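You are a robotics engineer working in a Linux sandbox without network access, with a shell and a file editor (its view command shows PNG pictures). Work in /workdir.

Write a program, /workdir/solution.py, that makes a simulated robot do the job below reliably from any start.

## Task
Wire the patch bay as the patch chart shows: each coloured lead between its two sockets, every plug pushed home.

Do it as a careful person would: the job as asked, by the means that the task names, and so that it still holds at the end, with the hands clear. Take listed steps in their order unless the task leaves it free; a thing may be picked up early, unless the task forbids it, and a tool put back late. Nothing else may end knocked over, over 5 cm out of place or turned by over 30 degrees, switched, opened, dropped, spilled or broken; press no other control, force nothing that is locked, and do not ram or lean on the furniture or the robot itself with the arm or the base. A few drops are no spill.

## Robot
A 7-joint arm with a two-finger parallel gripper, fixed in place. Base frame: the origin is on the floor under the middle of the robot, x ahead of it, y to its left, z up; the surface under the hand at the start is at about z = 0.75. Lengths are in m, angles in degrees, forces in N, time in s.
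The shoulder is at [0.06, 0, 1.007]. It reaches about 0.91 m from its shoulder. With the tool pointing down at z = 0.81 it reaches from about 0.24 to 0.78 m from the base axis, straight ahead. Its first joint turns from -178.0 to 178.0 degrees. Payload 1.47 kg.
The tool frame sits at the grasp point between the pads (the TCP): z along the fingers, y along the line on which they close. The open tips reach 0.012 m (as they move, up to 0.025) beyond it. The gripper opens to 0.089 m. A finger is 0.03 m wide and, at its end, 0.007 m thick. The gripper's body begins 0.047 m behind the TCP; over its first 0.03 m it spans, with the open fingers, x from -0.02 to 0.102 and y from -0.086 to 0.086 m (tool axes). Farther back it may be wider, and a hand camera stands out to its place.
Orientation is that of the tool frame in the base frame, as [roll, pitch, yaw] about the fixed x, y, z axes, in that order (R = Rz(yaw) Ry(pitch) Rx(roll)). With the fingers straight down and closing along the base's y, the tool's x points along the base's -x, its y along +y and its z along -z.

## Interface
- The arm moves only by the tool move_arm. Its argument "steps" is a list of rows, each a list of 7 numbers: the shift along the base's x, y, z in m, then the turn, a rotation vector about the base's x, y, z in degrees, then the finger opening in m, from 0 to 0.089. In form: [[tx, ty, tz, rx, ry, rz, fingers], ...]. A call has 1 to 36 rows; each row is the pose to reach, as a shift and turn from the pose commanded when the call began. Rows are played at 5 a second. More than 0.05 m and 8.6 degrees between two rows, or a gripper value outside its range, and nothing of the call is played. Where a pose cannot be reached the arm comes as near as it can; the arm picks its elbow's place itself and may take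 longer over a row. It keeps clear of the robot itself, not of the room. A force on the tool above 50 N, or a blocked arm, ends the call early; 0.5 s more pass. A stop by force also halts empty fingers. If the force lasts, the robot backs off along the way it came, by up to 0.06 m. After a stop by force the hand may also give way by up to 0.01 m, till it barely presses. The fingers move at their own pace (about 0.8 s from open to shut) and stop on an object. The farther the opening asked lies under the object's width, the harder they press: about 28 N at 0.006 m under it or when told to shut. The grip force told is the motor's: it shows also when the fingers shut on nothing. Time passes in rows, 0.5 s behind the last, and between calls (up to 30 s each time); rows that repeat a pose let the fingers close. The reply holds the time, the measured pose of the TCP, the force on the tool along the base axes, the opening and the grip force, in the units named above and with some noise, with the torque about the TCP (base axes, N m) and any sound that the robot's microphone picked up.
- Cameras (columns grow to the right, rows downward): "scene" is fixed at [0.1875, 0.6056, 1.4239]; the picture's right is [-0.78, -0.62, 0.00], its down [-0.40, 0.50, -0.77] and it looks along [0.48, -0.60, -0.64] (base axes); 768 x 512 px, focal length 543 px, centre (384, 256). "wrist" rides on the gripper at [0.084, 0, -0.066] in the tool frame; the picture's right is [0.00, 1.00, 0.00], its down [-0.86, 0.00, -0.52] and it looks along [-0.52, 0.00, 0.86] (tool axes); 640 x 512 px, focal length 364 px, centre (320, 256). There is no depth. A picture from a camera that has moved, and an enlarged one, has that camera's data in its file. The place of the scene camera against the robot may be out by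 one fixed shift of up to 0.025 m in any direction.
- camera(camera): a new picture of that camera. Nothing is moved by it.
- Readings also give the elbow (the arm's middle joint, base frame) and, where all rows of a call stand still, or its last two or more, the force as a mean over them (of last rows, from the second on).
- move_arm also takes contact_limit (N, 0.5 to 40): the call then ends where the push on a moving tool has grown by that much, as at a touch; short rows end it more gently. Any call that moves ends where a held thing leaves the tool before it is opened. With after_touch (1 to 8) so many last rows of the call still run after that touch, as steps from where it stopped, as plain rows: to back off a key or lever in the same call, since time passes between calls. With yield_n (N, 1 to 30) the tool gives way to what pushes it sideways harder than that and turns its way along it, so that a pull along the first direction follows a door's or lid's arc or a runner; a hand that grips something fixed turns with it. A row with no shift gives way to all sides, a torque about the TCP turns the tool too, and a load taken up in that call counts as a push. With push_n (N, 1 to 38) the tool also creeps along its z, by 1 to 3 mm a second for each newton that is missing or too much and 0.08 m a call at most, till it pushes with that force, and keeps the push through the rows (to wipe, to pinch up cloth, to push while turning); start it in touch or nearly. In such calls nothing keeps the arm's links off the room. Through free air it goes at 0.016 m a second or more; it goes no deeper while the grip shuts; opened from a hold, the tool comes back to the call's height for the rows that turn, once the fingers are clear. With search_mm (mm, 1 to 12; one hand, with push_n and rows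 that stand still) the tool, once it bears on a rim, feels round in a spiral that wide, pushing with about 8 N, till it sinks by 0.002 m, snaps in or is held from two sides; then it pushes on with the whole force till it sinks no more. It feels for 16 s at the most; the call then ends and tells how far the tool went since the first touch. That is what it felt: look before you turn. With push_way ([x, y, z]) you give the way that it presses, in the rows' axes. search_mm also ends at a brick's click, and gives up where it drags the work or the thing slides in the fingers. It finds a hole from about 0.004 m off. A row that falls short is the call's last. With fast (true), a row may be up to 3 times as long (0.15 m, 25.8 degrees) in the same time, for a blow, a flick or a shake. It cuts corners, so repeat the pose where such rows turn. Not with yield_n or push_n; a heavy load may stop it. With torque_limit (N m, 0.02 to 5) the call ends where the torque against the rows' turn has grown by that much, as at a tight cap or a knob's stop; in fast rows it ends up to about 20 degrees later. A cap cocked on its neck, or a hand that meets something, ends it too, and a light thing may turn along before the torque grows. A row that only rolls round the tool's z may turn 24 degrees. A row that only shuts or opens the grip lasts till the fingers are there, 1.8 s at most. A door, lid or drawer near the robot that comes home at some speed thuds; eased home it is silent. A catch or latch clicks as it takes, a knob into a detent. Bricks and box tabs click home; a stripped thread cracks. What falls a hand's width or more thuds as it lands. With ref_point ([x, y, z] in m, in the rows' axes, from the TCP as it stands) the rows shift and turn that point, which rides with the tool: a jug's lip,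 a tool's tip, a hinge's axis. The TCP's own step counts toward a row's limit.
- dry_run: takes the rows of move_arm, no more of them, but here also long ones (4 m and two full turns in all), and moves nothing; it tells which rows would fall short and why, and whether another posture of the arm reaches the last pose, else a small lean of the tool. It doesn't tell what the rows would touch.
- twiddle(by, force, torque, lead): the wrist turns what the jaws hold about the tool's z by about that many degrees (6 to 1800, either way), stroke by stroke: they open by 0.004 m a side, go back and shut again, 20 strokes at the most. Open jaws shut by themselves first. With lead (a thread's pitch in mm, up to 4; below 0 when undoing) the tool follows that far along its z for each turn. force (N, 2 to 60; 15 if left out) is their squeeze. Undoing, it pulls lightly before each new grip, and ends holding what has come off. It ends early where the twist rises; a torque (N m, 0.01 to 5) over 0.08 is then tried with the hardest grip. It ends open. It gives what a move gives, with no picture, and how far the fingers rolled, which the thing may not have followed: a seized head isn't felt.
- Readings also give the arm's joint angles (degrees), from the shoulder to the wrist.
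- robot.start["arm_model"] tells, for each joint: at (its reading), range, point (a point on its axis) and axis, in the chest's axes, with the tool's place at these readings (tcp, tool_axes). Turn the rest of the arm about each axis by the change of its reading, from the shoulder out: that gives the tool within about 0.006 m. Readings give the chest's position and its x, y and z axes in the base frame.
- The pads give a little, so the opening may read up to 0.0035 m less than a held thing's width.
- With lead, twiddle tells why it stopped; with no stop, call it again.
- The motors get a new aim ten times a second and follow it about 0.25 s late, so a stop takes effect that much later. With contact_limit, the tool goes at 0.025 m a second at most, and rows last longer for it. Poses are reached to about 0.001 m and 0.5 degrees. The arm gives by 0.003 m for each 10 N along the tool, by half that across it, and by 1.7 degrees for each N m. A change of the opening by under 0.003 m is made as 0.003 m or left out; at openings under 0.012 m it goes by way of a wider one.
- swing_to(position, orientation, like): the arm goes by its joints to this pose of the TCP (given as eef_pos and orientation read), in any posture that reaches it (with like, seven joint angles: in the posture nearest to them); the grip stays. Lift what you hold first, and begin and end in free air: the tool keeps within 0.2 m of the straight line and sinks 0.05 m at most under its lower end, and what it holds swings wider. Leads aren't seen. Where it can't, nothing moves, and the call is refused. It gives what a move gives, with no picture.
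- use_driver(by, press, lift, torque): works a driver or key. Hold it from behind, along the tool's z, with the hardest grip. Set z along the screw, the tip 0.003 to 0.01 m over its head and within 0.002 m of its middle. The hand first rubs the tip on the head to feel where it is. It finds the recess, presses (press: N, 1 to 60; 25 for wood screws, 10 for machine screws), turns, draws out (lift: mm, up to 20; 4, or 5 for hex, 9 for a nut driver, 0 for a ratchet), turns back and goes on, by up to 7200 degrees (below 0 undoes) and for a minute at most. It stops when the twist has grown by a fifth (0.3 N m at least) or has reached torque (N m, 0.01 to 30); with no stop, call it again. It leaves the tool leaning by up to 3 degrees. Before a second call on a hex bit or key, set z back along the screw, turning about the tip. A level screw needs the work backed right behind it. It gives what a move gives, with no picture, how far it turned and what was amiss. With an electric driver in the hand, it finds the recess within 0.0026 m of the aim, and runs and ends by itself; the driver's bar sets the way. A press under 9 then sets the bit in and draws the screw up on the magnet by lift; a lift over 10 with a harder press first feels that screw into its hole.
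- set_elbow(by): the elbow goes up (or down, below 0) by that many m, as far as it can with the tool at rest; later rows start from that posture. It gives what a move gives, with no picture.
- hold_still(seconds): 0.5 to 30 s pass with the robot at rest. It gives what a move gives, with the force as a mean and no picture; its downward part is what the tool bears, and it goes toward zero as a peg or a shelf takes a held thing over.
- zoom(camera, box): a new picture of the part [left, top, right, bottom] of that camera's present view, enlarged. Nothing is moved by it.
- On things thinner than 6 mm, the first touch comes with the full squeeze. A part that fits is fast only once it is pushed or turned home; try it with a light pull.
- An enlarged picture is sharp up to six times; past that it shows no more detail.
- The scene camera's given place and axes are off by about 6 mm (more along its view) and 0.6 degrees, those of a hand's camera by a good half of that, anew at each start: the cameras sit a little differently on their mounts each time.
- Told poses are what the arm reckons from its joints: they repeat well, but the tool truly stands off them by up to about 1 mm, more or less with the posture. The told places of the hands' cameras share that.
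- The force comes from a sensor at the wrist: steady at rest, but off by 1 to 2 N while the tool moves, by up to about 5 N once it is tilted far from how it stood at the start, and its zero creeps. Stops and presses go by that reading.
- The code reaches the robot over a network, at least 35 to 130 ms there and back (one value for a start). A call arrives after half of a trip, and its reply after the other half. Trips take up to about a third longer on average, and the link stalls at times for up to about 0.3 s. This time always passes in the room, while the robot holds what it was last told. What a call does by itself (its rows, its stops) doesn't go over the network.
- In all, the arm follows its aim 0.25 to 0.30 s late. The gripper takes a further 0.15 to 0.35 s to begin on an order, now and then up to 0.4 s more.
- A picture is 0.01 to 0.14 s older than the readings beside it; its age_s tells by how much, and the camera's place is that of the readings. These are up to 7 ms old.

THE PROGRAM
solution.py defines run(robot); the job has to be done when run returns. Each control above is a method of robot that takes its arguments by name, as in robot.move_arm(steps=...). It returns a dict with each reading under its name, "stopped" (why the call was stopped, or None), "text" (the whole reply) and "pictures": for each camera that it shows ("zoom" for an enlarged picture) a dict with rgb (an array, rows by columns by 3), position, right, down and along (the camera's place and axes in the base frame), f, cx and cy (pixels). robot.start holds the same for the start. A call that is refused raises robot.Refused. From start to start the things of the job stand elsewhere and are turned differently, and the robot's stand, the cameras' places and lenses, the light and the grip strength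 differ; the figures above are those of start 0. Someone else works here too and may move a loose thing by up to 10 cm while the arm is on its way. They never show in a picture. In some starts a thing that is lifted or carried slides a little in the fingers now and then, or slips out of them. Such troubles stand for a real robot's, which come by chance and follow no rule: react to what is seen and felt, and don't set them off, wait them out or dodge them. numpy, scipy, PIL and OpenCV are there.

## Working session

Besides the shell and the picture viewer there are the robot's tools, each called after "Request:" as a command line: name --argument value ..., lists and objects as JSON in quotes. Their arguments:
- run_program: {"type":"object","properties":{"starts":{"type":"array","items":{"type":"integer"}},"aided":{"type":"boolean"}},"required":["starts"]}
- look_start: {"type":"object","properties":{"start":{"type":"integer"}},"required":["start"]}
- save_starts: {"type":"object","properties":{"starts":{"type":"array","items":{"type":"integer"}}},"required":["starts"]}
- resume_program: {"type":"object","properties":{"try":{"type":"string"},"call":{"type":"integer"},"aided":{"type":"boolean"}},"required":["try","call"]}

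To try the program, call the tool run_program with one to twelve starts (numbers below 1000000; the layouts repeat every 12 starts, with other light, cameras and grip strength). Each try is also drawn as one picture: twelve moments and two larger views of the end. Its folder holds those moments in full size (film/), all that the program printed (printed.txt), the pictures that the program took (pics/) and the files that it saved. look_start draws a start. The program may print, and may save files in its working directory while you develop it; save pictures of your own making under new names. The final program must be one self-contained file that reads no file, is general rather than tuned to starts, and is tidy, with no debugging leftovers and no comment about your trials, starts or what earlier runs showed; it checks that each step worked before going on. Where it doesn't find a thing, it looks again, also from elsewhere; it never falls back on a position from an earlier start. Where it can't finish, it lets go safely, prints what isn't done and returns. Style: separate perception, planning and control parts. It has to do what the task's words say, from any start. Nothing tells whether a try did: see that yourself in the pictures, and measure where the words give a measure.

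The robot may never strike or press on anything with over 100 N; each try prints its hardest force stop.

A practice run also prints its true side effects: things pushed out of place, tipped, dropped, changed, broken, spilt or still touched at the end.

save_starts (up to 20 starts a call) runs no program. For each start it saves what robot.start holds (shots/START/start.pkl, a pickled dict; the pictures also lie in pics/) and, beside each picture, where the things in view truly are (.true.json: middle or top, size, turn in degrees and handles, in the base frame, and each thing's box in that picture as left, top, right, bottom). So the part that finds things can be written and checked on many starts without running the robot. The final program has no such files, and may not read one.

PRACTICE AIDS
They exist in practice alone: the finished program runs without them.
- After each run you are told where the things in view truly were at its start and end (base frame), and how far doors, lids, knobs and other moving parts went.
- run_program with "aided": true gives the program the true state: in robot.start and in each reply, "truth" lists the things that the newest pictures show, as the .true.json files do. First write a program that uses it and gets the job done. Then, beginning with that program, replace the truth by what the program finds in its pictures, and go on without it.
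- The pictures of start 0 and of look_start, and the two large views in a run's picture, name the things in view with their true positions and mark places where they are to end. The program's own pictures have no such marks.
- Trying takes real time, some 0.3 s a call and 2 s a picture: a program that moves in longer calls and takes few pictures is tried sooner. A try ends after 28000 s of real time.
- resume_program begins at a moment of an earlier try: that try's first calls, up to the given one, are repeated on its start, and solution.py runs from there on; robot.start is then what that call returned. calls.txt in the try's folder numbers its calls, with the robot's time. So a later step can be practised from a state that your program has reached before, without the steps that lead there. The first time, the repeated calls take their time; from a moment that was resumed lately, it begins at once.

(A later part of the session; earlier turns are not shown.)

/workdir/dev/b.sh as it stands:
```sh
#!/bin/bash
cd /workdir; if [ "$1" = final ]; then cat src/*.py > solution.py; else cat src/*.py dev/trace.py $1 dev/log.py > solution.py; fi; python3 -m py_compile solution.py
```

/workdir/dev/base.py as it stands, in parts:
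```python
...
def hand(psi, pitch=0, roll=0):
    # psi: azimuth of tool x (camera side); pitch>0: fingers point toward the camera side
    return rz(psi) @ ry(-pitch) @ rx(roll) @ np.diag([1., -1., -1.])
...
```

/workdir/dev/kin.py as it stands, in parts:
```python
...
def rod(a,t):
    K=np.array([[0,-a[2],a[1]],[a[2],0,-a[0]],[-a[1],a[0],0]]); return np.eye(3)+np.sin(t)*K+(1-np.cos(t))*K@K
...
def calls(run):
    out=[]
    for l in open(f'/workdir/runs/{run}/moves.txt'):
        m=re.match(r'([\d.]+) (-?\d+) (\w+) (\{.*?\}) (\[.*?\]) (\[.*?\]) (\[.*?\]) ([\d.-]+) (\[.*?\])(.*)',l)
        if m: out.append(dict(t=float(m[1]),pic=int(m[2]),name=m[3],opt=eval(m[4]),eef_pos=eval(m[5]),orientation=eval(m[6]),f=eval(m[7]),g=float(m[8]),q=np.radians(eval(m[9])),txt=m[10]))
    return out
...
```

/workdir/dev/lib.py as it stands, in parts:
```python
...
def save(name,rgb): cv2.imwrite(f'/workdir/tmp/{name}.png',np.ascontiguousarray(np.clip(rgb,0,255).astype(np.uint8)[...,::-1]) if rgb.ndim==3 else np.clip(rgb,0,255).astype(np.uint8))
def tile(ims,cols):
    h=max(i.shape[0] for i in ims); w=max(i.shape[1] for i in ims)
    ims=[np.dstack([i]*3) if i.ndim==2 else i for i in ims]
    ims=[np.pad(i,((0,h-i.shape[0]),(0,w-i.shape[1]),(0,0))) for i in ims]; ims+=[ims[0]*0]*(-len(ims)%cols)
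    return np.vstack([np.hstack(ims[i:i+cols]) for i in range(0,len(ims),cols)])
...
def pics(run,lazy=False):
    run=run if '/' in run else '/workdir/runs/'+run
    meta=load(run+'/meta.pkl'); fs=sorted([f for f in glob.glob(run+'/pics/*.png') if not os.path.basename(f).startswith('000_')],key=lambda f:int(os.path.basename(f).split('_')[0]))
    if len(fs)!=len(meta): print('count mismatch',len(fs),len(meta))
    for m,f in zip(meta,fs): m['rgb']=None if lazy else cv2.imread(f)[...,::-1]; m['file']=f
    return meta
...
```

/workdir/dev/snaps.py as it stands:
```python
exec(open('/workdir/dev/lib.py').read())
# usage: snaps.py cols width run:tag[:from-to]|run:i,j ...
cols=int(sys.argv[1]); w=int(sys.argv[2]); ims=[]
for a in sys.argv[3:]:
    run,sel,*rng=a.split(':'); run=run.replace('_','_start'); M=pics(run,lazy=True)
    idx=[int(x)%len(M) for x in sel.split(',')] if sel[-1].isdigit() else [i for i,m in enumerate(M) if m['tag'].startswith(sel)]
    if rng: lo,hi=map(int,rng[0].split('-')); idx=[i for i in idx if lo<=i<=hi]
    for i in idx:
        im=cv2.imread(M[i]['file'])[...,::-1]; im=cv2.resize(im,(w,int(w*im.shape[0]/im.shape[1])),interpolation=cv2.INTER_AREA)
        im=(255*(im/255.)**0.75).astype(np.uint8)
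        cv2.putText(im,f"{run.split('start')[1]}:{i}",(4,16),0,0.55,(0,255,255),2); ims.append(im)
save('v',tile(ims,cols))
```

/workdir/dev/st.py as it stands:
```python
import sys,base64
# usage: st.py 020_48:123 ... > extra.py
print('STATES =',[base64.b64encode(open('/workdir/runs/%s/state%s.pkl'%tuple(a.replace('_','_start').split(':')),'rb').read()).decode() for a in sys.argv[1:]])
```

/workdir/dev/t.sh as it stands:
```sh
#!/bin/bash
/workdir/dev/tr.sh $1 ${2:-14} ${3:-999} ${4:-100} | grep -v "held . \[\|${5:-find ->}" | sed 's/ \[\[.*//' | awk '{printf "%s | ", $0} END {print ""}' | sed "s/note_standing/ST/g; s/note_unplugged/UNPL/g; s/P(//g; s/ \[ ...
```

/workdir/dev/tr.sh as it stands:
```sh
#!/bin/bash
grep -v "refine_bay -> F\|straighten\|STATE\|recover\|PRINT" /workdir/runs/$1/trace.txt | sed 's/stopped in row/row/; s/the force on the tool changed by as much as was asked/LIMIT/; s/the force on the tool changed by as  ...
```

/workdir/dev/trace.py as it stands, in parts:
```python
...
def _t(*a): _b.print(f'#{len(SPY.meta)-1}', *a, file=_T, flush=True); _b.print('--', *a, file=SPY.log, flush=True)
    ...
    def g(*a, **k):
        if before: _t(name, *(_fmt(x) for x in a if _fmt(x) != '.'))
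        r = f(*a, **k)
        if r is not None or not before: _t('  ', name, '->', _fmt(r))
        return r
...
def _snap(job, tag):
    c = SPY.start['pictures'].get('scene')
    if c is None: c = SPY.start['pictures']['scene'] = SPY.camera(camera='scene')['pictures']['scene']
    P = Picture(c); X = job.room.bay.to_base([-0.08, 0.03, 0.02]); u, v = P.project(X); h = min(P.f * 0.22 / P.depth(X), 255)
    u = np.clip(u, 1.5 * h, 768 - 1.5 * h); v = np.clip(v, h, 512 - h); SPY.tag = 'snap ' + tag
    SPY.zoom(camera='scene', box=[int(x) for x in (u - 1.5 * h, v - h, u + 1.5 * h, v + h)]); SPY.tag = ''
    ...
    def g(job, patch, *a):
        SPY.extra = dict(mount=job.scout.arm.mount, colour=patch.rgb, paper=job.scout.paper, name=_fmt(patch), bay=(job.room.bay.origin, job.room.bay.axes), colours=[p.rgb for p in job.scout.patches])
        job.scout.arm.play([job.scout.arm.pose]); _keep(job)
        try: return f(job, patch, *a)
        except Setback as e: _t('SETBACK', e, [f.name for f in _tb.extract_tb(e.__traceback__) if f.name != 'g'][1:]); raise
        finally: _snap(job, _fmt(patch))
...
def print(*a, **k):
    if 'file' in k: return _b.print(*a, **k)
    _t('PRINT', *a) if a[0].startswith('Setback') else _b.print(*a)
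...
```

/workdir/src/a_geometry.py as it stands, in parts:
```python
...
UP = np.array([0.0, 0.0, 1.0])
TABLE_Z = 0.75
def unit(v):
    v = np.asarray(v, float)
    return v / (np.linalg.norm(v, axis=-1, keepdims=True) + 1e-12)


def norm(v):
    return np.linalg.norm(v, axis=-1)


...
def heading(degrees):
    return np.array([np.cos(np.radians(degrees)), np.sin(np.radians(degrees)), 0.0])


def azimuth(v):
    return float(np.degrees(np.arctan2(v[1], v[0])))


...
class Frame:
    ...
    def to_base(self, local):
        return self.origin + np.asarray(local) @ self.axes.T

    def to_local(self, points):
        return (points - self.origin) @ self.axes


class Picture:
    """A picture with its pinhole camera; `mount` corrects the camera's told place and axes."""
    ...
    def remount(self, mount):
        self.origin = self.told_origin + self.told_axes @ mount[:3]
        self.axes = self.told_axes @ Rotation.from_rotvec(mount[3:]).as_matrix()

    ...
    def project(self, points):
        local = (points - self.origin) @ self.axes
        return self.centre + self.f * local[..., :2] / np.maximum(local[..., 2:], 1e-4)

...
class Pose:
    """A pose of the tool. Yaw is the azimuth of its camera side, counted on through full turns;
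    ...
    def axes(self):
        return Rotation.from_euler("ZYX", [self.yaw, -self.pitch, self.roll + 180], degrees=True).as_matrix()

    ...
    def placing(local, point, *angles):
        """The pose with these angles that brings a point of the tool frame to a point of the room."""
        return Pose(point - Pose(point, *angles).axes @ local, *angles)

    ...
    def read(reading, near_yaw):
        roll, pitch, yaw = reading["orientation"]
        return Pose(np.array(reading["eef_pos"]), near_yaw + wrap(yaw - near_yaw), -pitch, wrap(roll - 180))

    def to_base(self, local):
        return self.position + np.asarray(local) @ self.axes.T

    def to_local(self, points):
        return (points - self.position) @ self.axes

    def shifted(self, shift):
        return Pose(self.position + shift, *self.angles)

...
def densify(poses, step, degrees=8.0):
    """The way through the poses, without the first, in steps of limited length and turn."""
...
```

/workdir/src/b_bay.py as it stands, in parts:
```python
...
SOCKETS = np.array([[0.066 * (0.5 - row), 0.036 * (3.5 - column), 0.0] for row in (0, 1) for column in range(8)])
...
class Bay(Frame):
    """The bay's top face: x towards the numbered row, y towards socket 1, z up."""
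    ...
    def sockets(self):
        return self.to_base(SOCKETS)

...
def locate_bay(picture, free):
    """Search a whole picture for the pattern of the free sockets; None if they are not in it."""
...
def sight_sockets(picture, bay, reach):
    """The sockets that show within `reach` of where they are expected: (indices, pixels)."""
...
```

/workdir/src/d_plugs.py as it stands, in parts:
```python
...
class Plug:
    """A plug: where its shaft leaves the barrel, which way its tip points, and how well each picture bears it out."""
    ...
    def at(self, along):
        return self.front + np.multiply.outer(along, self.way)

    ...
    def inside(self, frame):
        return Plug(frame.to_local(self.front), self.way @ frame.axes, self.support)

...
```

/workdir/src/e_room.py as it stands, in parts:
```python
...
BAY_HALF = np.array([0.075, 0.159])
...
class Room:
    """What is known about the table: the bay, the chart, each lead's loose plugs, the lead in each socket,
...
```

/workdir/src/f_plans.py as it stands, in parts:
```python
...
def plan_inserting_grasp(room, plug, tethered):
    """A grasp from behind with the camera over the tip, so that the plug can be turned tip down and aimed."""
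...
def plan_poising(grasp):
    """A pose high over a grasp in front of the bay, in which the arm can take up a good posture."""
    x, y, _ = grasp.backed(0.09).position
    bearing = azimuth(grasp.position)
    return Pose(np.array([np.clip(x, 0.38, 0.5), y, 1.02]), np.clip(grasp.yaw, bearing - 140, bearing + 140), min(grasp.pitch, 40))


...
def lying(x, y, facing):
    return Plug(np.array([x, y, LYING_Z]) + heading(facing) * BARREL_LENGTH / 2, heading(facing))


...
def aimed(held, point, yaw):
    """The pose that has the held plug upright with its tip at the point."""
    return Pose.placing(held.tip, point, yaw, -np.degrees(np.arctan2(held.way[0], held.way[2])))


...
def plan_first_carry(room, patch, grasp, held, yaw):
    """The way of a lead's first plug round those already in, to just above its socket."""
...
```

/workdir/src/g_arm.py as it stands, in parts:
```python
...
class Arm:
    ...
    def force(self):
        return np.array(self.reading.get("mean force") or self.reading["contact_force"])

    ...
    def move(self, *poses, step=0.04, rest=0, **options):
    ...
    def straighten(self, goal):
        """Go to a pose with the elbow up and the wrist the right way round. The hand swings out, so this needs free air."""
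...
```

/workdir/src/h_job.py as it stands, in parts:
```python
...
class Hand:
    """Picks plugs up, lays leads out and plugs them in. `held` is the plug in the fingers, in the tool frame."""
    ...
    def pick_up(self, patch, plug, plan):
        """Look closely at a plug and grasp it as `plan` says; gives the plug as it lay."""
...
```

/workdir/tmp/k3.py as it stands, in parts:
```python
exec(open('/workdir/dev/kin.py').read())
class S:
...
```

View /workdir/tmp/v.png

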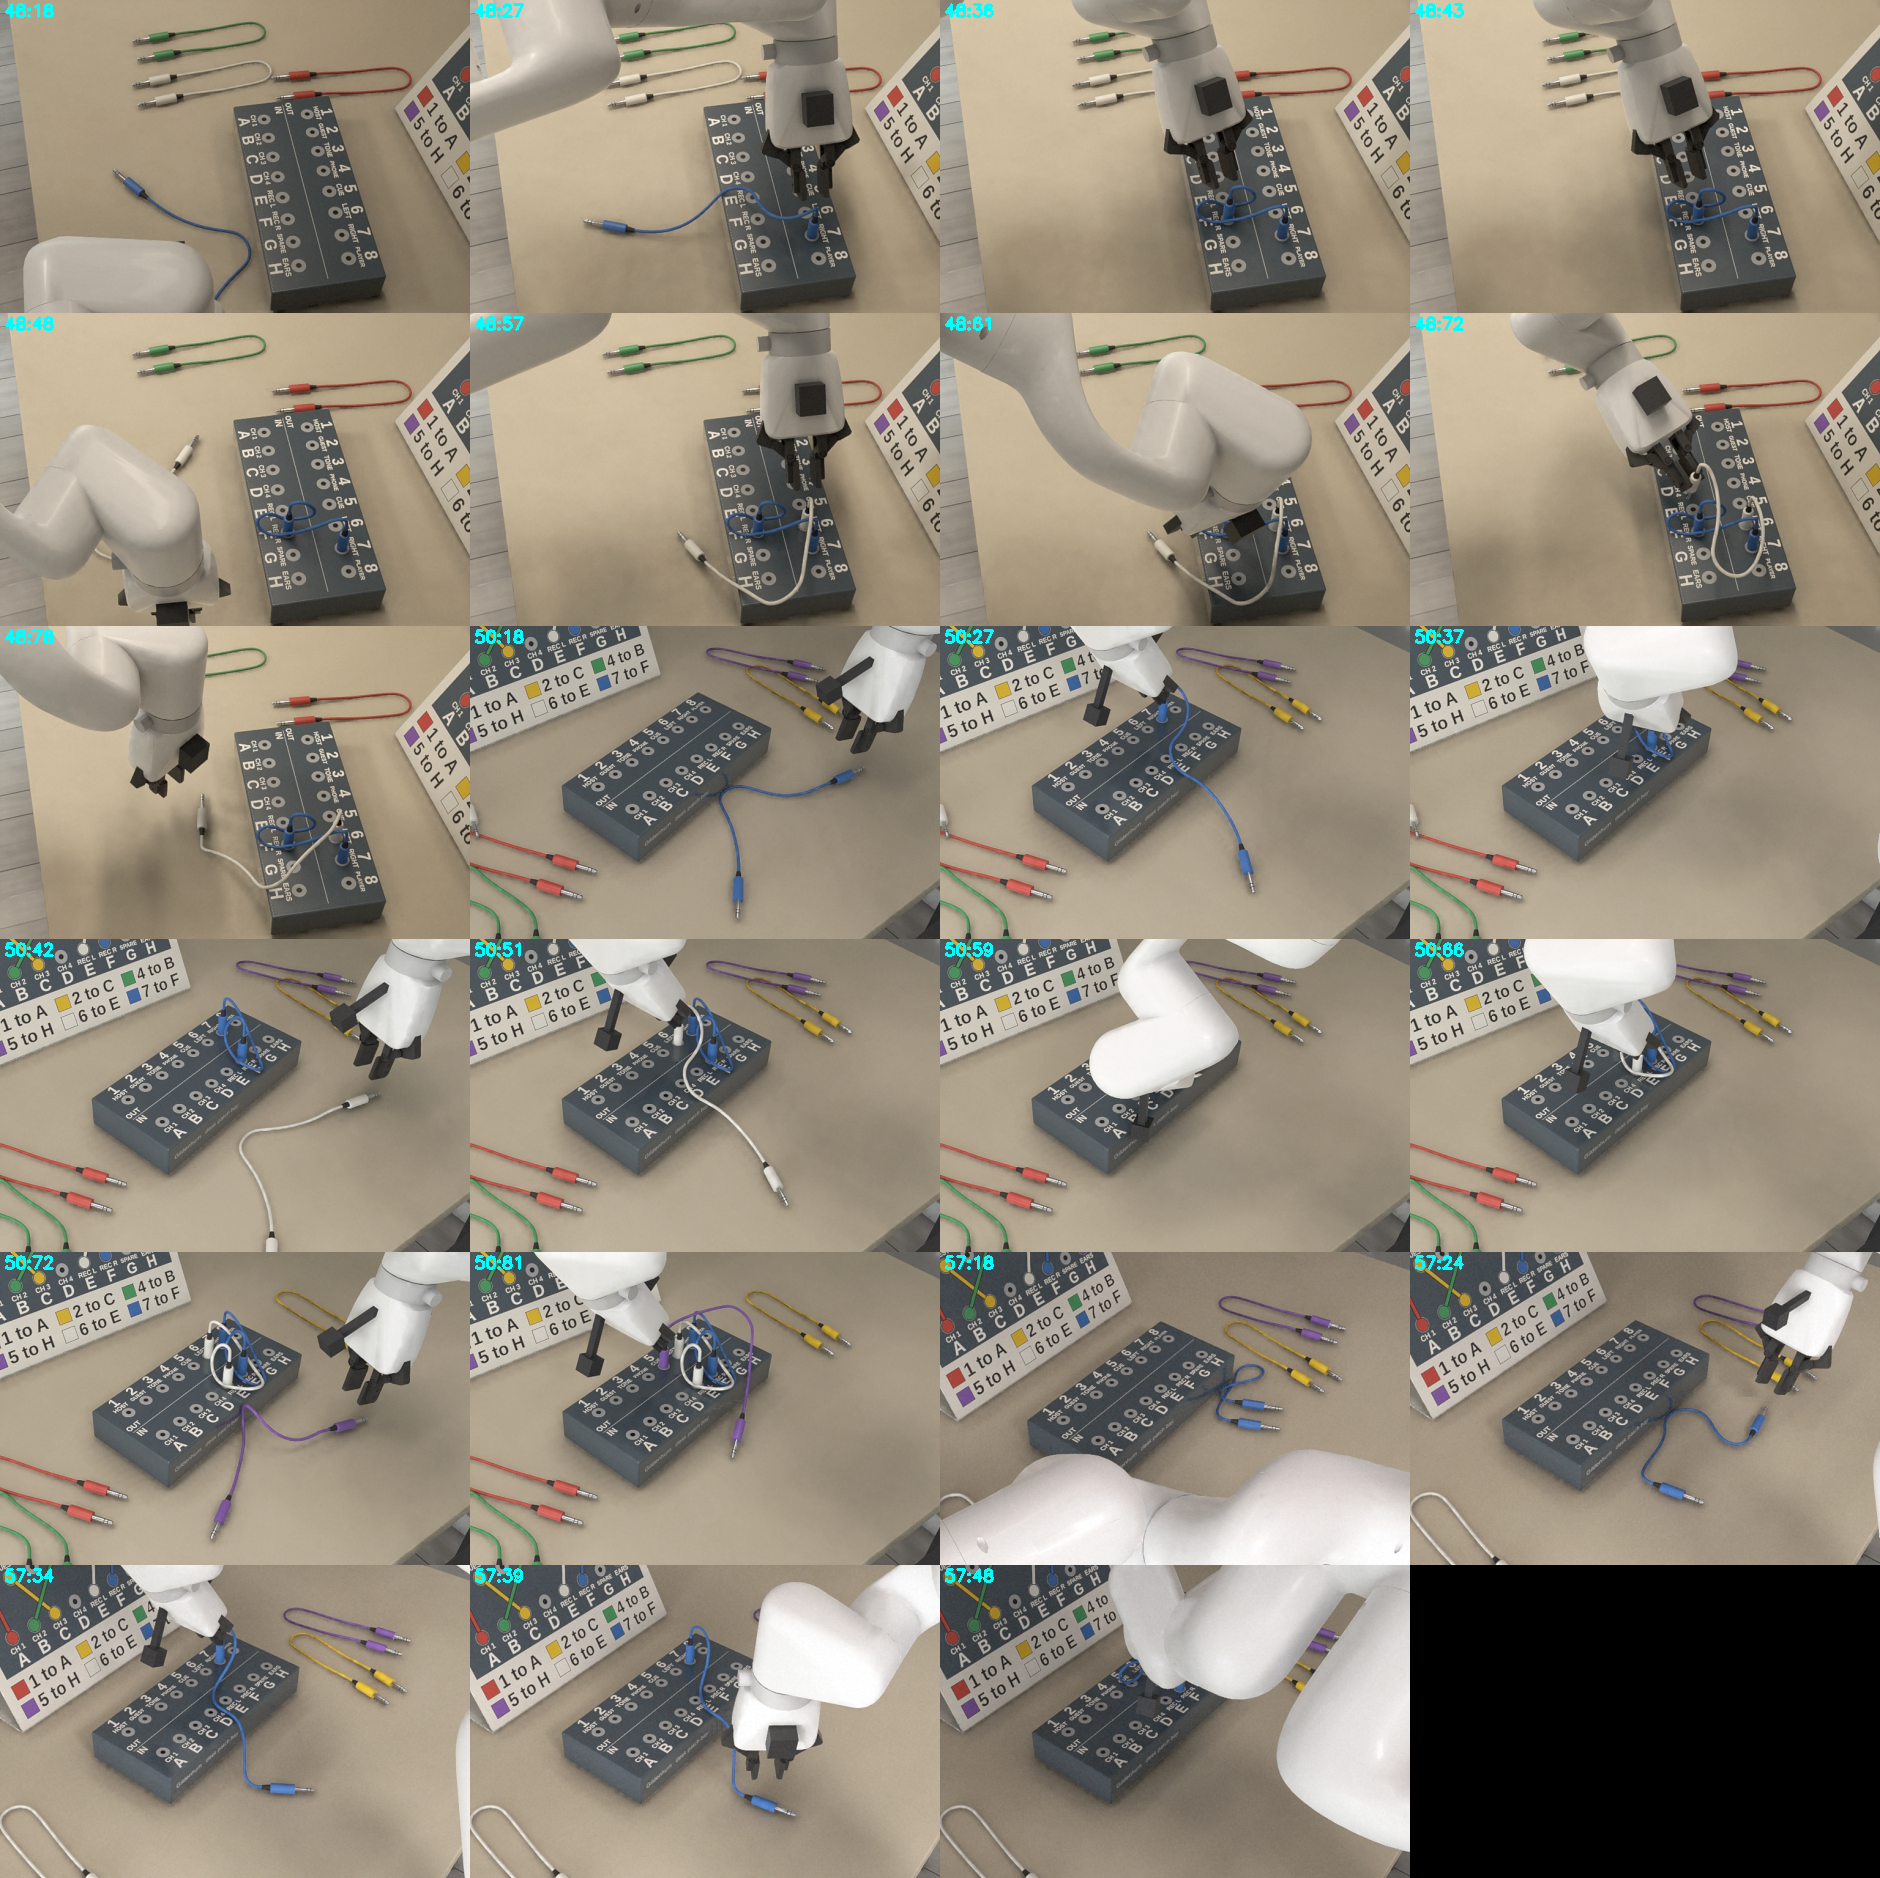

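```bash
cd /workdir && cat dev/lib.py && cat > dev/rod.py <<'E'
import os; os.environ['OMP_NUM_THREADS']=os.environ['OPENBLAS_NUM_THREADS']='1'
exec(open('/workdir/dev/kin.py').read())
from scipy.linalg import cho_factor,cho_solve
def skew(v):
    K=np.zeros(v.shape[:-1]+(3,3)); K[...,0,1]=-v[...,2];K[...,0,2]=v[...,1];K[...,1,0]=v[...,2];K[...,1,2]=-v[...,0];K[...,2,0]=-v[...,1];K[...,2,1]=v[...,0]; return K
def nrm(v): return np.sqrt((v*v).sum(-1))
def rexp(v):
    a=nrm(v)[...,None,None]+1e-12; K=skew(v); return np.eye(3)+np.sin(a)/a*K+(1-np.cos(a))/a**2*K@K
def rlog(R):
    v=np.stack([R[...,2,1]-R[...,1,2],R[...,0,2]-R[...,2,0],R[...,1,0]-R[...,0,1]],-1)/2; s=nrm(v)+1e-12
    return v*(np.arctan2(s,(R[...,0,0]+R[...,1,1]+R[...,2,2]-1)/2)/s)[...,None]
def boxsdf(L,lo,hi):
    c=(np.array(lo)+hi)/2; q=np.abs(L-c)-(np.array(hi)-c); o=np.maximum(q,0); d=nrm(o); m=q.max(1)
    n=np.where(d[:,None]>0,o/(d[:,None]+1e-12),q==m[:,None])*np.sign(L-c); return d+np.minimum(m,0),n
PAR=dict(Lg=0.09,W=0.6,mu=0.6,L=0.33,r=0.023,tw=1.0,jf=0.0)
class Rod:
    """body 0 = plug A (x from its tip to its tail); the hairpin bends about local +z (to the left)"""
    def __init__(s,tip,R0,bay=None,N=22,**k):
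        s.__dict__.update({**PAR,**k}); s.N=N; s.bay=bay; s.h=h=s.L/N; s.l=np.r_[0.076,[h]*N,0.076]
        ang=np.r_[0,np.clip(((np.arange(N)+.5)*h-(s.L-np.pi*s.r)/2)/s.r,0,np.pi),np.pi]
        s.R=R0@rexp(ang[:,None]*UP); s.rest=rexp(np.diff(ang)[:,None]*UP); s.p=np.array(tip,float)
        pl=[(.003,.003),(.009,.003),(.015,.003),(.021,.003),(.027,.003),(.034,.007),(.04,.007),(.047,.007),(.054,.007),(.06,.007),(.068,.004),(.073,.004)]
        pts=[(0,a,r) for a,r in pl]+[(i+1,h*(j+.5)/4,.0025) for i in range(N) for j in range(4)]+[(N+1,.076-a,r) for a,r in pl[::-1]]
        s.b,s.a,s.rad=(np.array(x) for x in zip(*pts)); s.w=np.where((s.b>0)&(s.b<=N),h/4,(s.rad>.006)*s.W/5)
        s.clamp={}; s.obs=None; s.hand=None
        D=np.diff(np.eye(N+2),axis=0); s.D=np.kron(D,np.eye(3)); s.H0=np.zeros((3*N+9,)*2); s.H0[3:,3:]=s.D.T@s.D*s.Lg**3/h*max(1,s.tw)
        s.lev=np.where(np.arange(N+2)<s.b[:,None],s.l,np.where(np.arange(N+2)==s.b[:,None],s.a[:,None],0))
    @property
    def X(s): return s.p+s.lev@s.R[:,:,0]
    def plug(s,e):
        if e==0: return Plug(s.p+.03*s.R[0,:,0],-s.R[0,:,0])
        return Plug(s.p+s.l@s.R[:,:,0]-.03*s.R[-1,:,0],s.R[-1,:,0].copy())
    def inner(s,e): return s.R[-e,:,1]
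    def jac(s,i,off=None):
        V=s.lev[i][:,:,None]*s.R[None,:,:,0]
        if off is not None: V[np.arange(len(i)),s.b[i]]+=off
        return np.concatenate([np.broadcast_to(np.eye(3),(len(i),3,3)),(-skew(V)).transpose(0,2,1,3).reshape(len(i),3,-1)],2)
    def hold(s,e): s.clamp[e]=(s.X[7 if e==0 else -8],s.R[-e].copy())
    def contacts(s,X):
        D=[X[:,2]-TABLE_Z]; Nn=[np.broadcast_to(UP,X.shape)]; free=np.ones(len(X),bool)
        for e in s.clamp: free&=s.b!=e*(s.N+1)
        if s.bay: d,n=boxsdf(s.bay.to_local(X),[*-BAY_HALF,-.2],[*BAY_HALF,0]); D.append(d); Nn.append(n@s.bay.axes.T)
        if s.hand:
            L=s.hand.to_local(X)
            for lo,hi in (([-.015,-.018,-.03],[.015,.018,.025]),([-.022,-.052,-.16],[.022,.052,-.04]),([-.056,-.02,-.122],[0,.02,-.083])):
                d,n=boxsdf(L,lo,hi); D.append(d); Nn.append(n@s.hand.axes.T)
        for T,r in s.obs or []:
            d,j=T.query(X,distance_upper_bound=.02); j=np.minimum(j,T.n-1); D.append(d-r); Nn.append(unit(X-T.data[j]))
        D=np.array(D)-s.rad; k,i=np.nonzero((D<.0004)&free); return i,D[k,i],np.array(Nn)[k,i]
    def step(s,its=4):
        X0=s.X; R0=s.R.copy(); kc=2000.; k=s.Lg**3/s.h
        for it in range(its):
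            X=s.X; t=s.R[:,:,0]; H=s.H0.copy(); F=np.zeros_like(X); F[:,2]=-s.w; g=np.zeros((s.N+3,3))
            r=rlog(s.rest.transpose(0,2,1)@s.R[:-1].transpose(0,2,1)@s.R[1:])
            if it==0: r0=r
            m=k*r*[s.tw,1,1]
            if s.jf:
                wj=s.jf/np.maximum(nrm(r-r0),2e-3 if it==0 else 2e-4); m=m+wj[:,None]*(r-r0); H[3:,3:]+=(s.D.T*np.repeat(wj,3))@s.D
            tau=np.einsum('nij,nj->ni',s.R[1:],m); g[2:]-=tau; g[1:-1]+=tau; g=g.ravel()
            i,d,n=s.contacts(X)
            if len(i):
                off=-n*s.rad[i,None]; J=s.jac(i,off); fn=kc*np.minimum(np.maximum(-d,0),.002); b=s.b[i]
                u=X[i]-X0[i]+np.cross(rlog(s.R[b]@R0[b].transpose(0,2,1)),off); u-=n*(u*n).sum(1,keepdims=True)
                wf=s.mu*fn/np.maximum(nrm(u),3e-4 if it==0 else 2e-5); f=n*fn[:,None]-wf[:,None]*u
                np.add.at(F,i,f); np.add.at(g.reshape(-1,3),b+1,np.cross(off,f))
                Kc=wf[:,None,None]*np.eye(3)+(kc*np.where(d<0,1,.05)-wf)[:,None,None]*n[:,:,None]*n[:,None]
                H+=J.reshape(-1,len(g)).T@(Kc@J).reshape(-1,len(g))
            pr=cKDTree(X).query_pairs(.0095,output_type='ndarray'); pr=pr[pr[:,1]-pr[:,0]>8]
            if len(pr):
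                v=X[pr[:,0]]-X[pr[:,1]]; d=nrm(v)-s.rad[pr].sum(1); pr,v,d=pr[d<0],unit(v[d<0]),d[d<0]
                if len(pr):
                    np.add.at(F,pr[:,0],-kc*d[:,None]*v); np.add.at(F,pr[:,1],kc*d[:,None]*v); Jn=np.einsum('ni,nij->nj',v,s.jac(pr[:,0])-s.jac(pr[:,1])); H+=kc*Jn.T@Jn
            for e,(p,R) in s.clamp.items():
                j=7 if e==0 else len(X)-8; J=s.jac(np.array([j]))[0]; f=2e4*(p-X[j]); g+=J.T@f; H+=2e4*J.T@J; a=3+3*e*(s.N+1)
                g[a:a+3]+=30*rlog(R@s.R[-e].T); H[a:a+3,a:a+3]+=30*np.eye(3)
            M=s.lev.T@F; g[:3]+=F.sum(0); g[3:]+=np.cross(t,M).ravel()
            H[np.arange(len(g)),np.arange(len(g))]+=np.r_[[3.]*3,np.repeat(s.l*(s.W+.2)*.5,3)]
            dx=cho_solve(cho_factor(H,check_finite=False),g,check_finite=False); th=dx[3:].reshape(-1,3)
            mv=nrm(dx[:3]+s.lev@np.cross(th,t)).max(); sc=min(1,.003/(mv+1e-12))
            s.p=s.p+sc*dx[:3]; s.R=rexp(sc*th)@s.R
        return nrm(s.X-X0).max()
    def settle(s,n=80,tol=1.5e-4):
        for _ in range(n):
            if s.step()<tol: break
    def carry(s,e,poses,hand=True):
        s.hold(e); p,R=s.clamp[e]; p=poses[0].to_local(p); R=poses[0].axes.T@R
        for w in densify(poses,.004,2.5):
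            s.clamp[e]=(w.to_base(p),w.axes@R); s.hand=w if hand else None; s.step()
        s.settle()
    def free(s,e): s.clamp.pop(e,None); s.hand=None; s.settle()
def lying_rod(plug,left,bay,**k):
    """plug A as given; left: the other plug is on its left"""
    x=-plug.way; z=-UP if left else UP
    return Rod(plug.tip,np.column_stack([x,np.cross(z,x),z]),bay,**k)
def obstacles(rods):
    X=np.vstack([r.X for r in rods]); rad=np.concatenate([r.rad for r in rods]); c=X[rad<.005]
    return [(cKDTree(c),.0025),(cKDTree(X[rad>.005]),.007)]
COL=[(60,90,255),(200,200,200),(170,60,220),(40,170,40),(230,190,0),(230,40,40)]
def draw(rods,bay,S=900,text=''):
    im=np.full((int(.75*S),int(.55*S),3),255,np.uint8)
    top=lambda L:(np.c_[L[:,0]+.38,.3-L[:,1]]*S).astype(int); side=lambda L:(np.c_[L[:,0]+.38,.69-L[:,2]]*S).astype(int)
    for f,b in((top,[[*-BAY_HALF,0],[*BAY_HALF,0]]),(side,[[-.075,0,0],[.075,0,-.055]])): cv2.rectangle(im,*map(tuple,f(np.array(b)).tolist()),(70,80,90),-1)
    for k,c in enumerate(top(SOCKETS)): cv2.circle(im,tuple(c.tolist()),int(.009*S),(255,255,255) if k not in(2,7,11,14) else (110,110,110),1)
    for r,c in zip(rods,COL):
        X,rad=(r.X,r.rad) if hasattr(r,'X') else r
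        for f in(top,side):
            for q,a in zip(f(bay.to_local(X)),rad): cv2.circle(im,tuple(q.tolist()),max(int(a*S+.5),1),c,-1)
    cv2.putText(im,text,(4,14),0,.45,(0,0,0),1); return im
E
cat > tmp/r1.py <<'E'
exec(open('/workdir/dev/rod.py').read())
import time
run='022_start48'; M=pics(run,lazy=True); C=calls(run); bay=Bay(*M[5]['bay'])
for c in C: print(c['pic'],c['name'],c['eef_pos'],c['orientation'],c['g'])
E
python3 tmp/r1.py; cat runs/022_start48/trace.txt
```

```text
import glob,pickle,sys,os,time
for f in sorted(glob.glob('/workdir/src/*.py')): exec(compile(open(f).read(),f,'exec'))
def load(f): return pickle.load(open(f,'rb'))
def save(name,rgb): cv2.imwrite(f'/workdir/tmp/{name}.png',np.ascontiguousarray(np.clip(rgb,0,255).astype(np.uint8)[...,::-1]) if rgb.ndim==3 else np.clip(rgb,0,255).astype(np.uint8))
def tile(ims,cols):
    h=max(i.shape[0] for i in ims); w=max(i.shape[1] for i in ims)
    ims=[np.dstack([i]*3) if i.ndim==2 else i for i in ims]
    ims=[np.pad(i,((0,h-i.shape[0]),(0,w-i.shape[1]),(0,0))) for i in ims]; ims+=[ims[0]*0]*(-len(ims)%cols)
    return np.vstack([np.hstack(ims[i:i+cols]) for i in range(0,len(ims),cols)])
np.set_printoptions(suppress=True,precision=4,linewidth=170)
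def pics(run,lazy=False):
    run=run if '/' in run else '/workdir/runs/'+run
    meta=load(run+'/meta.pkl'); fs=sorted([f for f in glob.glob(run+'/pics/*.png') if not os.path.basename(f).startswith('000_')],key=lambda f:int(os.path.basename(f).split('_')[0]))
    if len(fs)!=len(meta): print('count mismatch',len(fs),len(meta))
    for m,f in zip(meta,fs): m['rgb']=None if lazy else cv2.imread(f)[...,::-1]; m['file']=f
    return meta
def scene(run):
    import json
    d=json.load(open(f'/workdir/runs/{run}/pics/000_scene.json')); d['rgb']=cv2.imread(f'/workdir/runs/{run}/pics/000_scene.png')[...,::-1]; return d
def true_plugs(truth):
    out=[]
    for t in truth or []:
        if t['name'].endswith(' plug'):
            ti=np.radians(t.get('tilt',0)); d=heading(t['yaw']+90)*np.sin(ti)+UP*np.cos(ti); out.append((t['name'].split()[0],np.array(t['centre'])-0.008*d,-d))
    return out
NAMES=['red','yellow','green','purple','white','blue']
def draw(im,P,pl,col=(0,255,255),txt=None):
    side=unit(np.cross(pl.way,pl.front-P.origin))
    o=[(30,3.2),(0,3.2),(0,7),(-34,7),(-34,4),(-46,3)]; o=o+[(s,-w) for s,w in o[::-1]]
    px=P.project(np.array([pl.front+s/1e3*pl.way+w/1e3*side for s,w in o]))
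    if np.abs(px).max()>5000: return
    cv2.polylines(im,[np.int32(px*16)],True,col,1,cv2.LINE_AA,4)
    if txt: cv2.putText(im,txt,tuple(np.int32(px[0])),0,0.45,col)
-1 move_arm [0.6478, -0.1142, 0.8878] [180.0, 34.6, 83.1] 0.0216
-1 move_arm [0.439, -0.0011, 1.0778] [-179.6, -20.0, 0.0] 0.0216
-1 move_arm [0.3497, 0.0083, 1.0373] [-179.9, -25.0, 0.1] 0.0216
-1 move_arm [0.3498, 0.0083, 1.0374] [180.0, -24.9, 0.1] 0.0888
0 swing_to [0.466, -0.0684, 1.0202] [179.9, -39.8, 134.8] 0.0888
2 move_arm [0.4658, -0.0683, 1.0201] [180.0, -39.8, 134.7] 0.026
2 move_arm [0.4596, -0.0994, 0.8468] [-179.9, -45.2, 151.5] 0.026
3 move_arm [0.4883, -0.0464, 0.8463] [-179.8, -45.1, 151.5] 0.026
4 move_arm [0.4352, -0.052, 0.8037] [-179.8, -49.7, 151.0] 0.026
5 move_arm [0.4085, -0.0367, 0.7782] [-179.8, -49.6, 151.0] 0.026
5 move_arm [0.4085, -0.0367, 0.7783] [-179.8, -49.6, 151.0] 0.014
5 move_arm [0.4086, -0.0362, 0.8181] [-179.8, -49.7, 151.1] 0.014
5 move_arm [0.4455, -0.0787, 0.8877] [180.0, 39.6, 143.0] 0.014
6 move_arm [0.4623, -0.069, 0.8879] [179.9, 39.7, 93.2] 0.014
7 move_arm [0.4791, -0.0766, 0.888] [179.9, 39.6, 43.2] 0.014
8 move_arm [0.4852, -0.0941, 0.8883] [179.9, 39.7, -6.8] 0.014
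9 move_arm [0.4756, -0.1101, 0.8884] [-179.7, 39.5, -56.8] 0.014
10 move_arm [0.4792, -0.076, 0.8889] [180.0, 39.5, 43.2] 0.014
11 move_arm [0.4454, -0.0783, 0.8885] [179.9, 39.6, 143.2] 0.014
12 move_arm [0.467, -0.067, 0.966] [-179.8, -20.6, 82.9] 0.014
13 move_arm [0.5747, -0.1788, 1.0191] [-179.8, -30.6, 83.2] 0.014
14 move_arm [0.5795, -0.1396, 0.9295] [-179.8, -30.5, 83.2] 0.014
15 move_arm [0.5871, -0.0803, 0.8784] [179.9, 39.7, 83.2] 0.014
#-1 STATE 1
#0    find -> [P([ 0.3837 -0.0236  0.7561] az151 dr-0 [0.99])]
#0 straighten H([ 0.465 -0.068  1.02 ] 135 40)
#17 END 1 home 0 setbacks 287.6
```

```bash
cd /workdir && dev/t.sh 020_start48 14 28 200 | head -40; cat > tmp/r1.py <<'E'
exec(open('/workdir/dev/rod.py').read())
import time,copy
run='022_start48'; M=pics(run); C=calls(run); bay=Bay(*M[5]['bay'])
P=Picture(M[6]); b2=locate_bay(P,list(range(16))); idx,px=sight_sockets(P,b2,0.01)
def f(x): P.remount(x); return np.r_[(P.project(bay.sockets[idx])-px).ravel(),x/[.02,.02,.02,.01,.01,.01]]
mount=least_squares(f,np.zeros(6),loss='soft_l1').x
room=Room(bay); patch=type('P',(),dict(sockets=(6,13)))()
def sim(**k):
    A=lying(.41,-.25,-100); r=lying_rod(A,False,bay,**k); r.hold(0); B=r.plug(1)
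    r.carry(1,[Pose(B.front,-100),Pose(np.array([.33,-.1,.77]),-170),Pose(np.array([.38,.03,.758]),-235)],False); r.free(1)
    g=plan_inserting_grasp(room,A,False); held=A.inside(g); yaw=bay.yaw+90
    way=plan_first_carry(room,patch,g,held,yaw); r.carry(0,[g,*way,way[-1].shifted(-.044*UP)]); r.hand=None; r.settle()
    out={2:r.X}; B=r.plug(1); print(k,B.front,azimuth(B.way),r.inner(1))
    r.carry(1,[Pose(B.front,azimuth(B.way)%360,-B.droop),Pose(np.array([.3837,-.0236,.757]),151)],False)
    cur=Pose.read(C[10],151)
    for c in C[11:]:
        nx=Pose.read(c,cur.yaw); r.carry(1,[cur,nx]); cur=nx; out[c['pic']+1]=r.X
    return out
if __name__=='__main__':
    t=time.time(); outs=[sim(**k) for k in eval(sys.argv[1])]; print(time.time()-t)
    ims=[]
    for i in (2,6,7,8,9,12,13,15,16):
        P=Picture(M[i],mount); im=(255*(P.rgb/255.)**.7).astype(np.uint8)
        for o,c in zip(outs,[(255,0,0),(0,255,0),(255,255,0),(255,0,255)]): cv2.polylines(im,[np.int32(P.project(o[i])*16)],False,c,1,cv2.LINE_AA,4)
        ims.append(im[150:500,150:650])
    save('v',tile(ims,3))
E
python3 tmp/r1.py "[dict(Lg=.04),dict(Lg=.06),dict(Lg=.09)]"
```

```text
#14 move_lead blue [0.541 -0.302 0.756] az-180 dr-0 [[0.406 -0.266 0.757] az-100 dr0 ) [0.413 0.129 0.757] az83 dr0 )] | #19 insert blue 6 [0.402 -0.264 0.756] az-116 dr1 | #25 ST 6 blue 0.011 | #26 HEIGHT 6 0.6 0.813 | #28 insert blue 13 [0.383 -0.023 0.756] az151 dr-0 | 
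{'Lg': 0.04} [0.3993 0.0238 0.757 ] 109.45487155154875 [-0.1888 -0.0688  0.9796]
{'Lg': 0.06} [0.3914 0.033  0.757 ] 143.77178655372413 [0.3824 0.5186 0.7647]
{'Lg': 0.09} [0.4041 0.0337 0.7568] 142.2972629167573 [0.4444 0.5825 0.6806]
16.611648082733154
```

View /workdir/tmp/v.png

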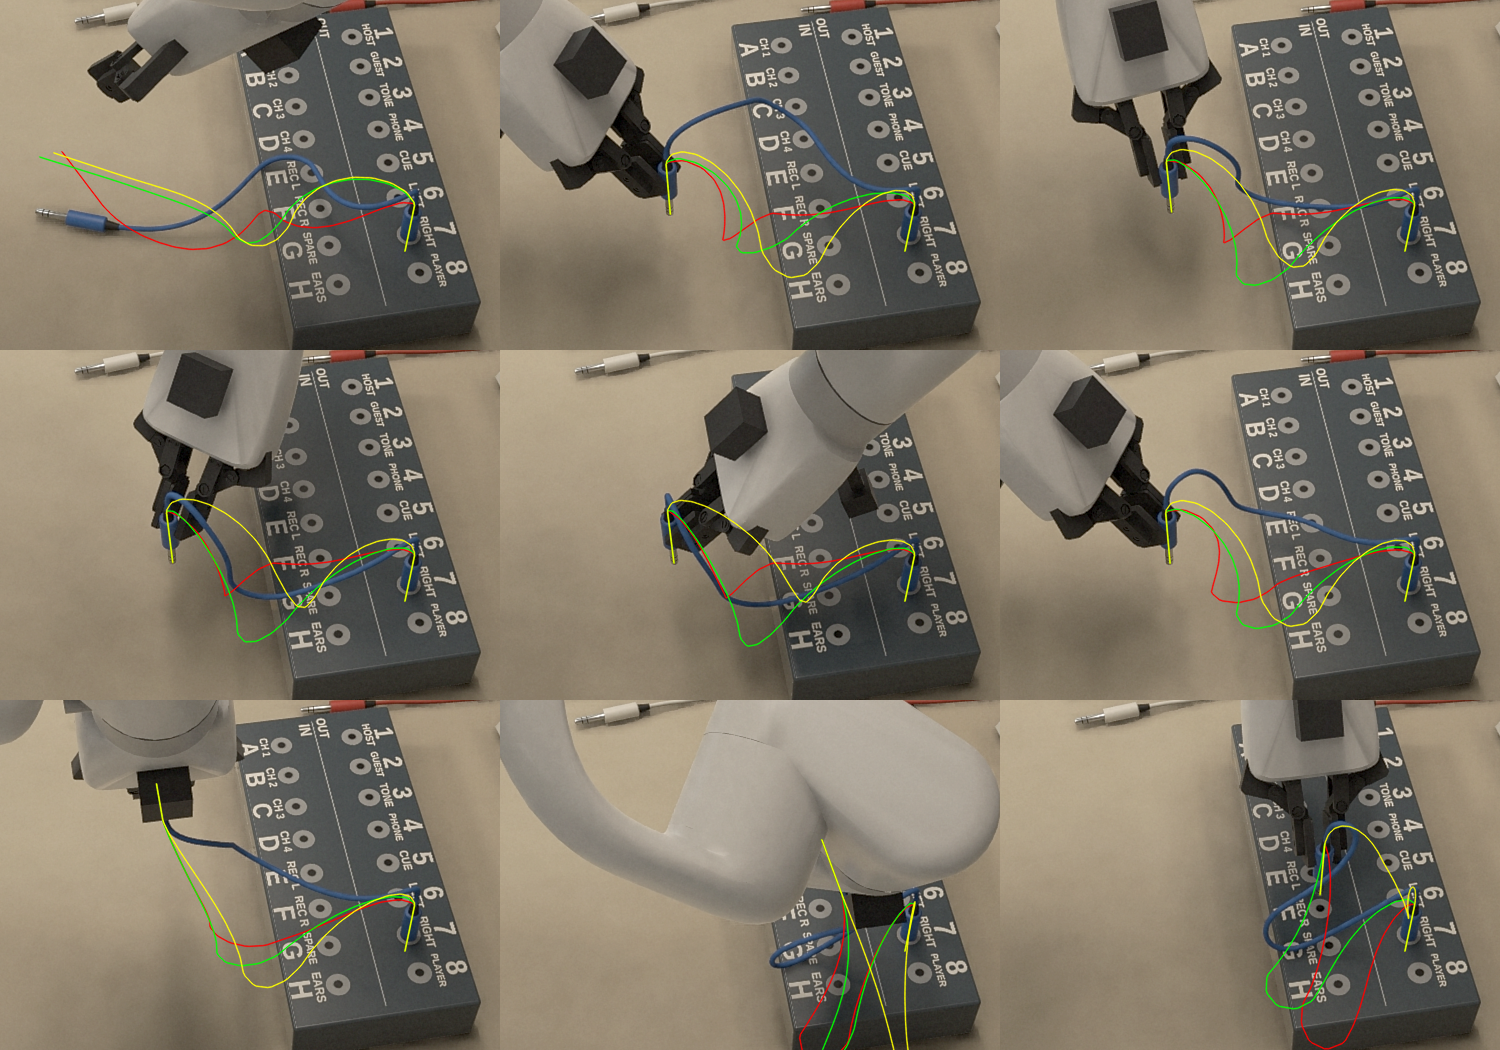

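```bash
cd /workdir && cat > dev/film.py <<'E'
def tilted(held, point, yaw, droop):
    up = aimed(held, point, yaw)
    return Pose.placing(held.tail, point, yaw, up.pitch + 90 - droop)
def _film_insert(self, patch, socket, plug):
    arm, room, tethered = self.arm, self.room, socket == patch.sockets[1]
    arm.straighten(plan_poising(plan_inserting_grasp(room, plug, tethered)))
    self.pick_up(patch, plug, lambda seen: plan_inserting_grasp(room, seen, tethered))
    bay, held = room.bay, self.held
    anchor, goal = SOCKETS[list(patch.sockets)]
    def go(p, yaw, droop, snap=True):
        arm.move(tilted(held, bay.to_base(p), bay.yaw + yaw, droop), step=0.02, rest=3)
        if snap: _snap(self, 'w')
    arm.move(arm.pose.shifted(0.04 * UP))
    at = lambda d, th=170, h=0.1: anchor + d * heading(th) + h * UP
    go(at(.19), 150, 90)
    go(at(.25), 150, 90)
    for d in np.arange(.26, .36, .005):
        go(at(d), 150, 90, False); _t('F', d, arm.force)
        if norm(arm.force[:2]) > 3: break
    _snap(self, 'w')
    go(at(.25), 150, 90)
    go(at(.19), 150, 90)
    SPY.hold_still(seconds=30); go(at(.19), 150, 90)
    go(at(.13), 150, 90)
    go(at(.07), 150, 90)
    go(at(.19), 150, 90)
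    go(at(.19), 195, 90)
    go(at(.19, 110), 150, 90)
    go(at(.19, 230), 150, 90)
    raise _Enough
Hand.insert = _film_insert
E
(python3 dev/st.py 020_48:86; cat dev/film.py) > dev/x2.py; dev/b.sh dev/x2.py
```

```text
(no output)
```

Request:
resume_program --try "020_start48" --call 86 --aided true

```text
start 48: the program ran to its end; ended at 422 s after 97 calls; force stops 0; side effects: pb blue lead a is still touched; picture: runs/023_start48/film.png
truly, at the start (base frame, m): green patch lead middle [0.607, 0.322, 0.753]; green plug middle [0.488, 0.347, 0.757], turned -91.0 degrees; green plug middle [0.487, 0.301, 0.757], turned -91.0 degrees; white patch lead middle [0.589, 0.223, 0.753]; white plug middle [0.468, 0.245, 0.757], turned -89.0 degrees; white plug middle [0.469, 0.199, 0.757], turned -89.0 degrees; red patch lead middle [0.81, 0.153, 0.753]; red plug middle [0.695, 0.193, 0.757], turned -98.0 degrees; red plug middle [0.688, 0.148, 0.757], turned -98.0 degrees; blue patch lead middle [0.669, -0.28, 0.753]; blue plug middle [0.549, -0.256, 0.757], turned -90.0 degrees; blue plug middle [0.549, -0.302, 0.757], turned -90.0 degrees; yellow patch lead middle [0.711, -0.361, 0.754]; yellow plug middle [0.592, -0.334, 0.757], turned -92.0 degrees; yellow plug middle [0.591, -0.38, 0.757], turned -92.0 degrees; purple patch lead middle [0.589, -0.38, 0.753]
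truly, at the end (base frame, m): green patch lead middle [0.607, 0.322, 0.753]; green plug middle [0.488, 0.347, 0.757], turned -91.0 degrees; green plug middle [0.487, 0.301, 0.757], turned -91.0 degrees; white patch lead middle [0.589, 0.223, 0.753]; white plug middle [0.468, 0.245, 0.757], turned -89.0 degrees; white plug middle [0.469, 0.199, 0.757], turned -89.0 degrees; red patch lead middle [0.81, 0.153, 0.753]; red plug middle [0.695, 0.193, 0.757], turned -98.0 degrees; red plug middle [0.688, 0.148, 0.757], turned -98.0 degrees; blue patch lead middle [0.549, -0.181, 0.878]; blue plug middle [0.507, -0.276, 0.869], turned -55.0 degrees; blue plug middle [0.646, -0.147, 0.813], turned 156.0 degrees; yellow patch lead middle [0.711, -0.361, 0.754]; yellow plug middle [0.592, -0.334, 0.757], turned -92.0 degrees; yellow plug middle [0.591, -0.38, 0.757], turned -92.0 degrees; purple patch lead middle [0.589, -0.38, 0.753]
cut short
1 home 1 setbacks
```

```bash
cd /workdir; python3 dev/snaps.py 3 560 023_48:snap; grep F runs/023_start48/trace.txt
```

```text
#6 F 0.26 [ 0.35  0.34 -1.48]
#6 F 0.265 [ 0.44  0.15 -1.43]
#6 F 0.27 [ 0.38  0.17 -1.38]
#6 F 0.275 [ 0.49  0.09 -1.52]
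#6 F 0.28 [ 0.51  0.07 -1.4 ]
#6 F 0.28500000000000003 [ 0.5   0.14 -1.54]
#6 F 0.29000000000000004 [ 0.66 -0.19 -1.42]
#6 F 0.29500000000000004 [ 0.74 -0.28 -1.8 ]
#6 F 0.30000000000000004 [ 0.86 -0.72 -1.7 ]
#6 F 0.30500000000000005 [ 1.12 -0.5  -1.49]
#8    refine_bay -> F([ 0.6235 -0.0542  0.8046] -6.8)
#9    refine_bay -> F([ 0.6233 -0.0547  0.8045] -6.7)
#14 F 0.26 [ 0.48  0.14 -1.61]
#14 F 0.265 [ 0.56  0.02 -1.59]
#14 F 0.27 [ 0.51 -0.01 -1.78]
#14 F 0.275 [ 0.51 -0.08 -1.64]
#14 F 0.28 [ 0.61 -0.05 -1.63]
#14 F 0.28500000000000003 [ 0.64  0.02 -1.51]
#14 F 0.29000000000000004 [ 0.63 -0.03 -1.6 ]
#14 F 0.29500000000000004 [ 0.89 -0.18 -1.75]
#14 F 0.30000000000000004 [ 0.84 -0.41 -1.78]
#14 F 0.30500000000000005 [ 0.98 -0.52 -1.73]
#14 F 0.31000000000000005 [ 1.3  -0.76 -1.8 ]
#14 F 0.31500000000000006 [ 1.78 -0.95 -1.92]
#14 F 0.32000000000000006 [ 2.15 -1.28 -2.1 ]
#14 F 0.32500000000000007 [ 2.53 -1.82 -2.  ]
```

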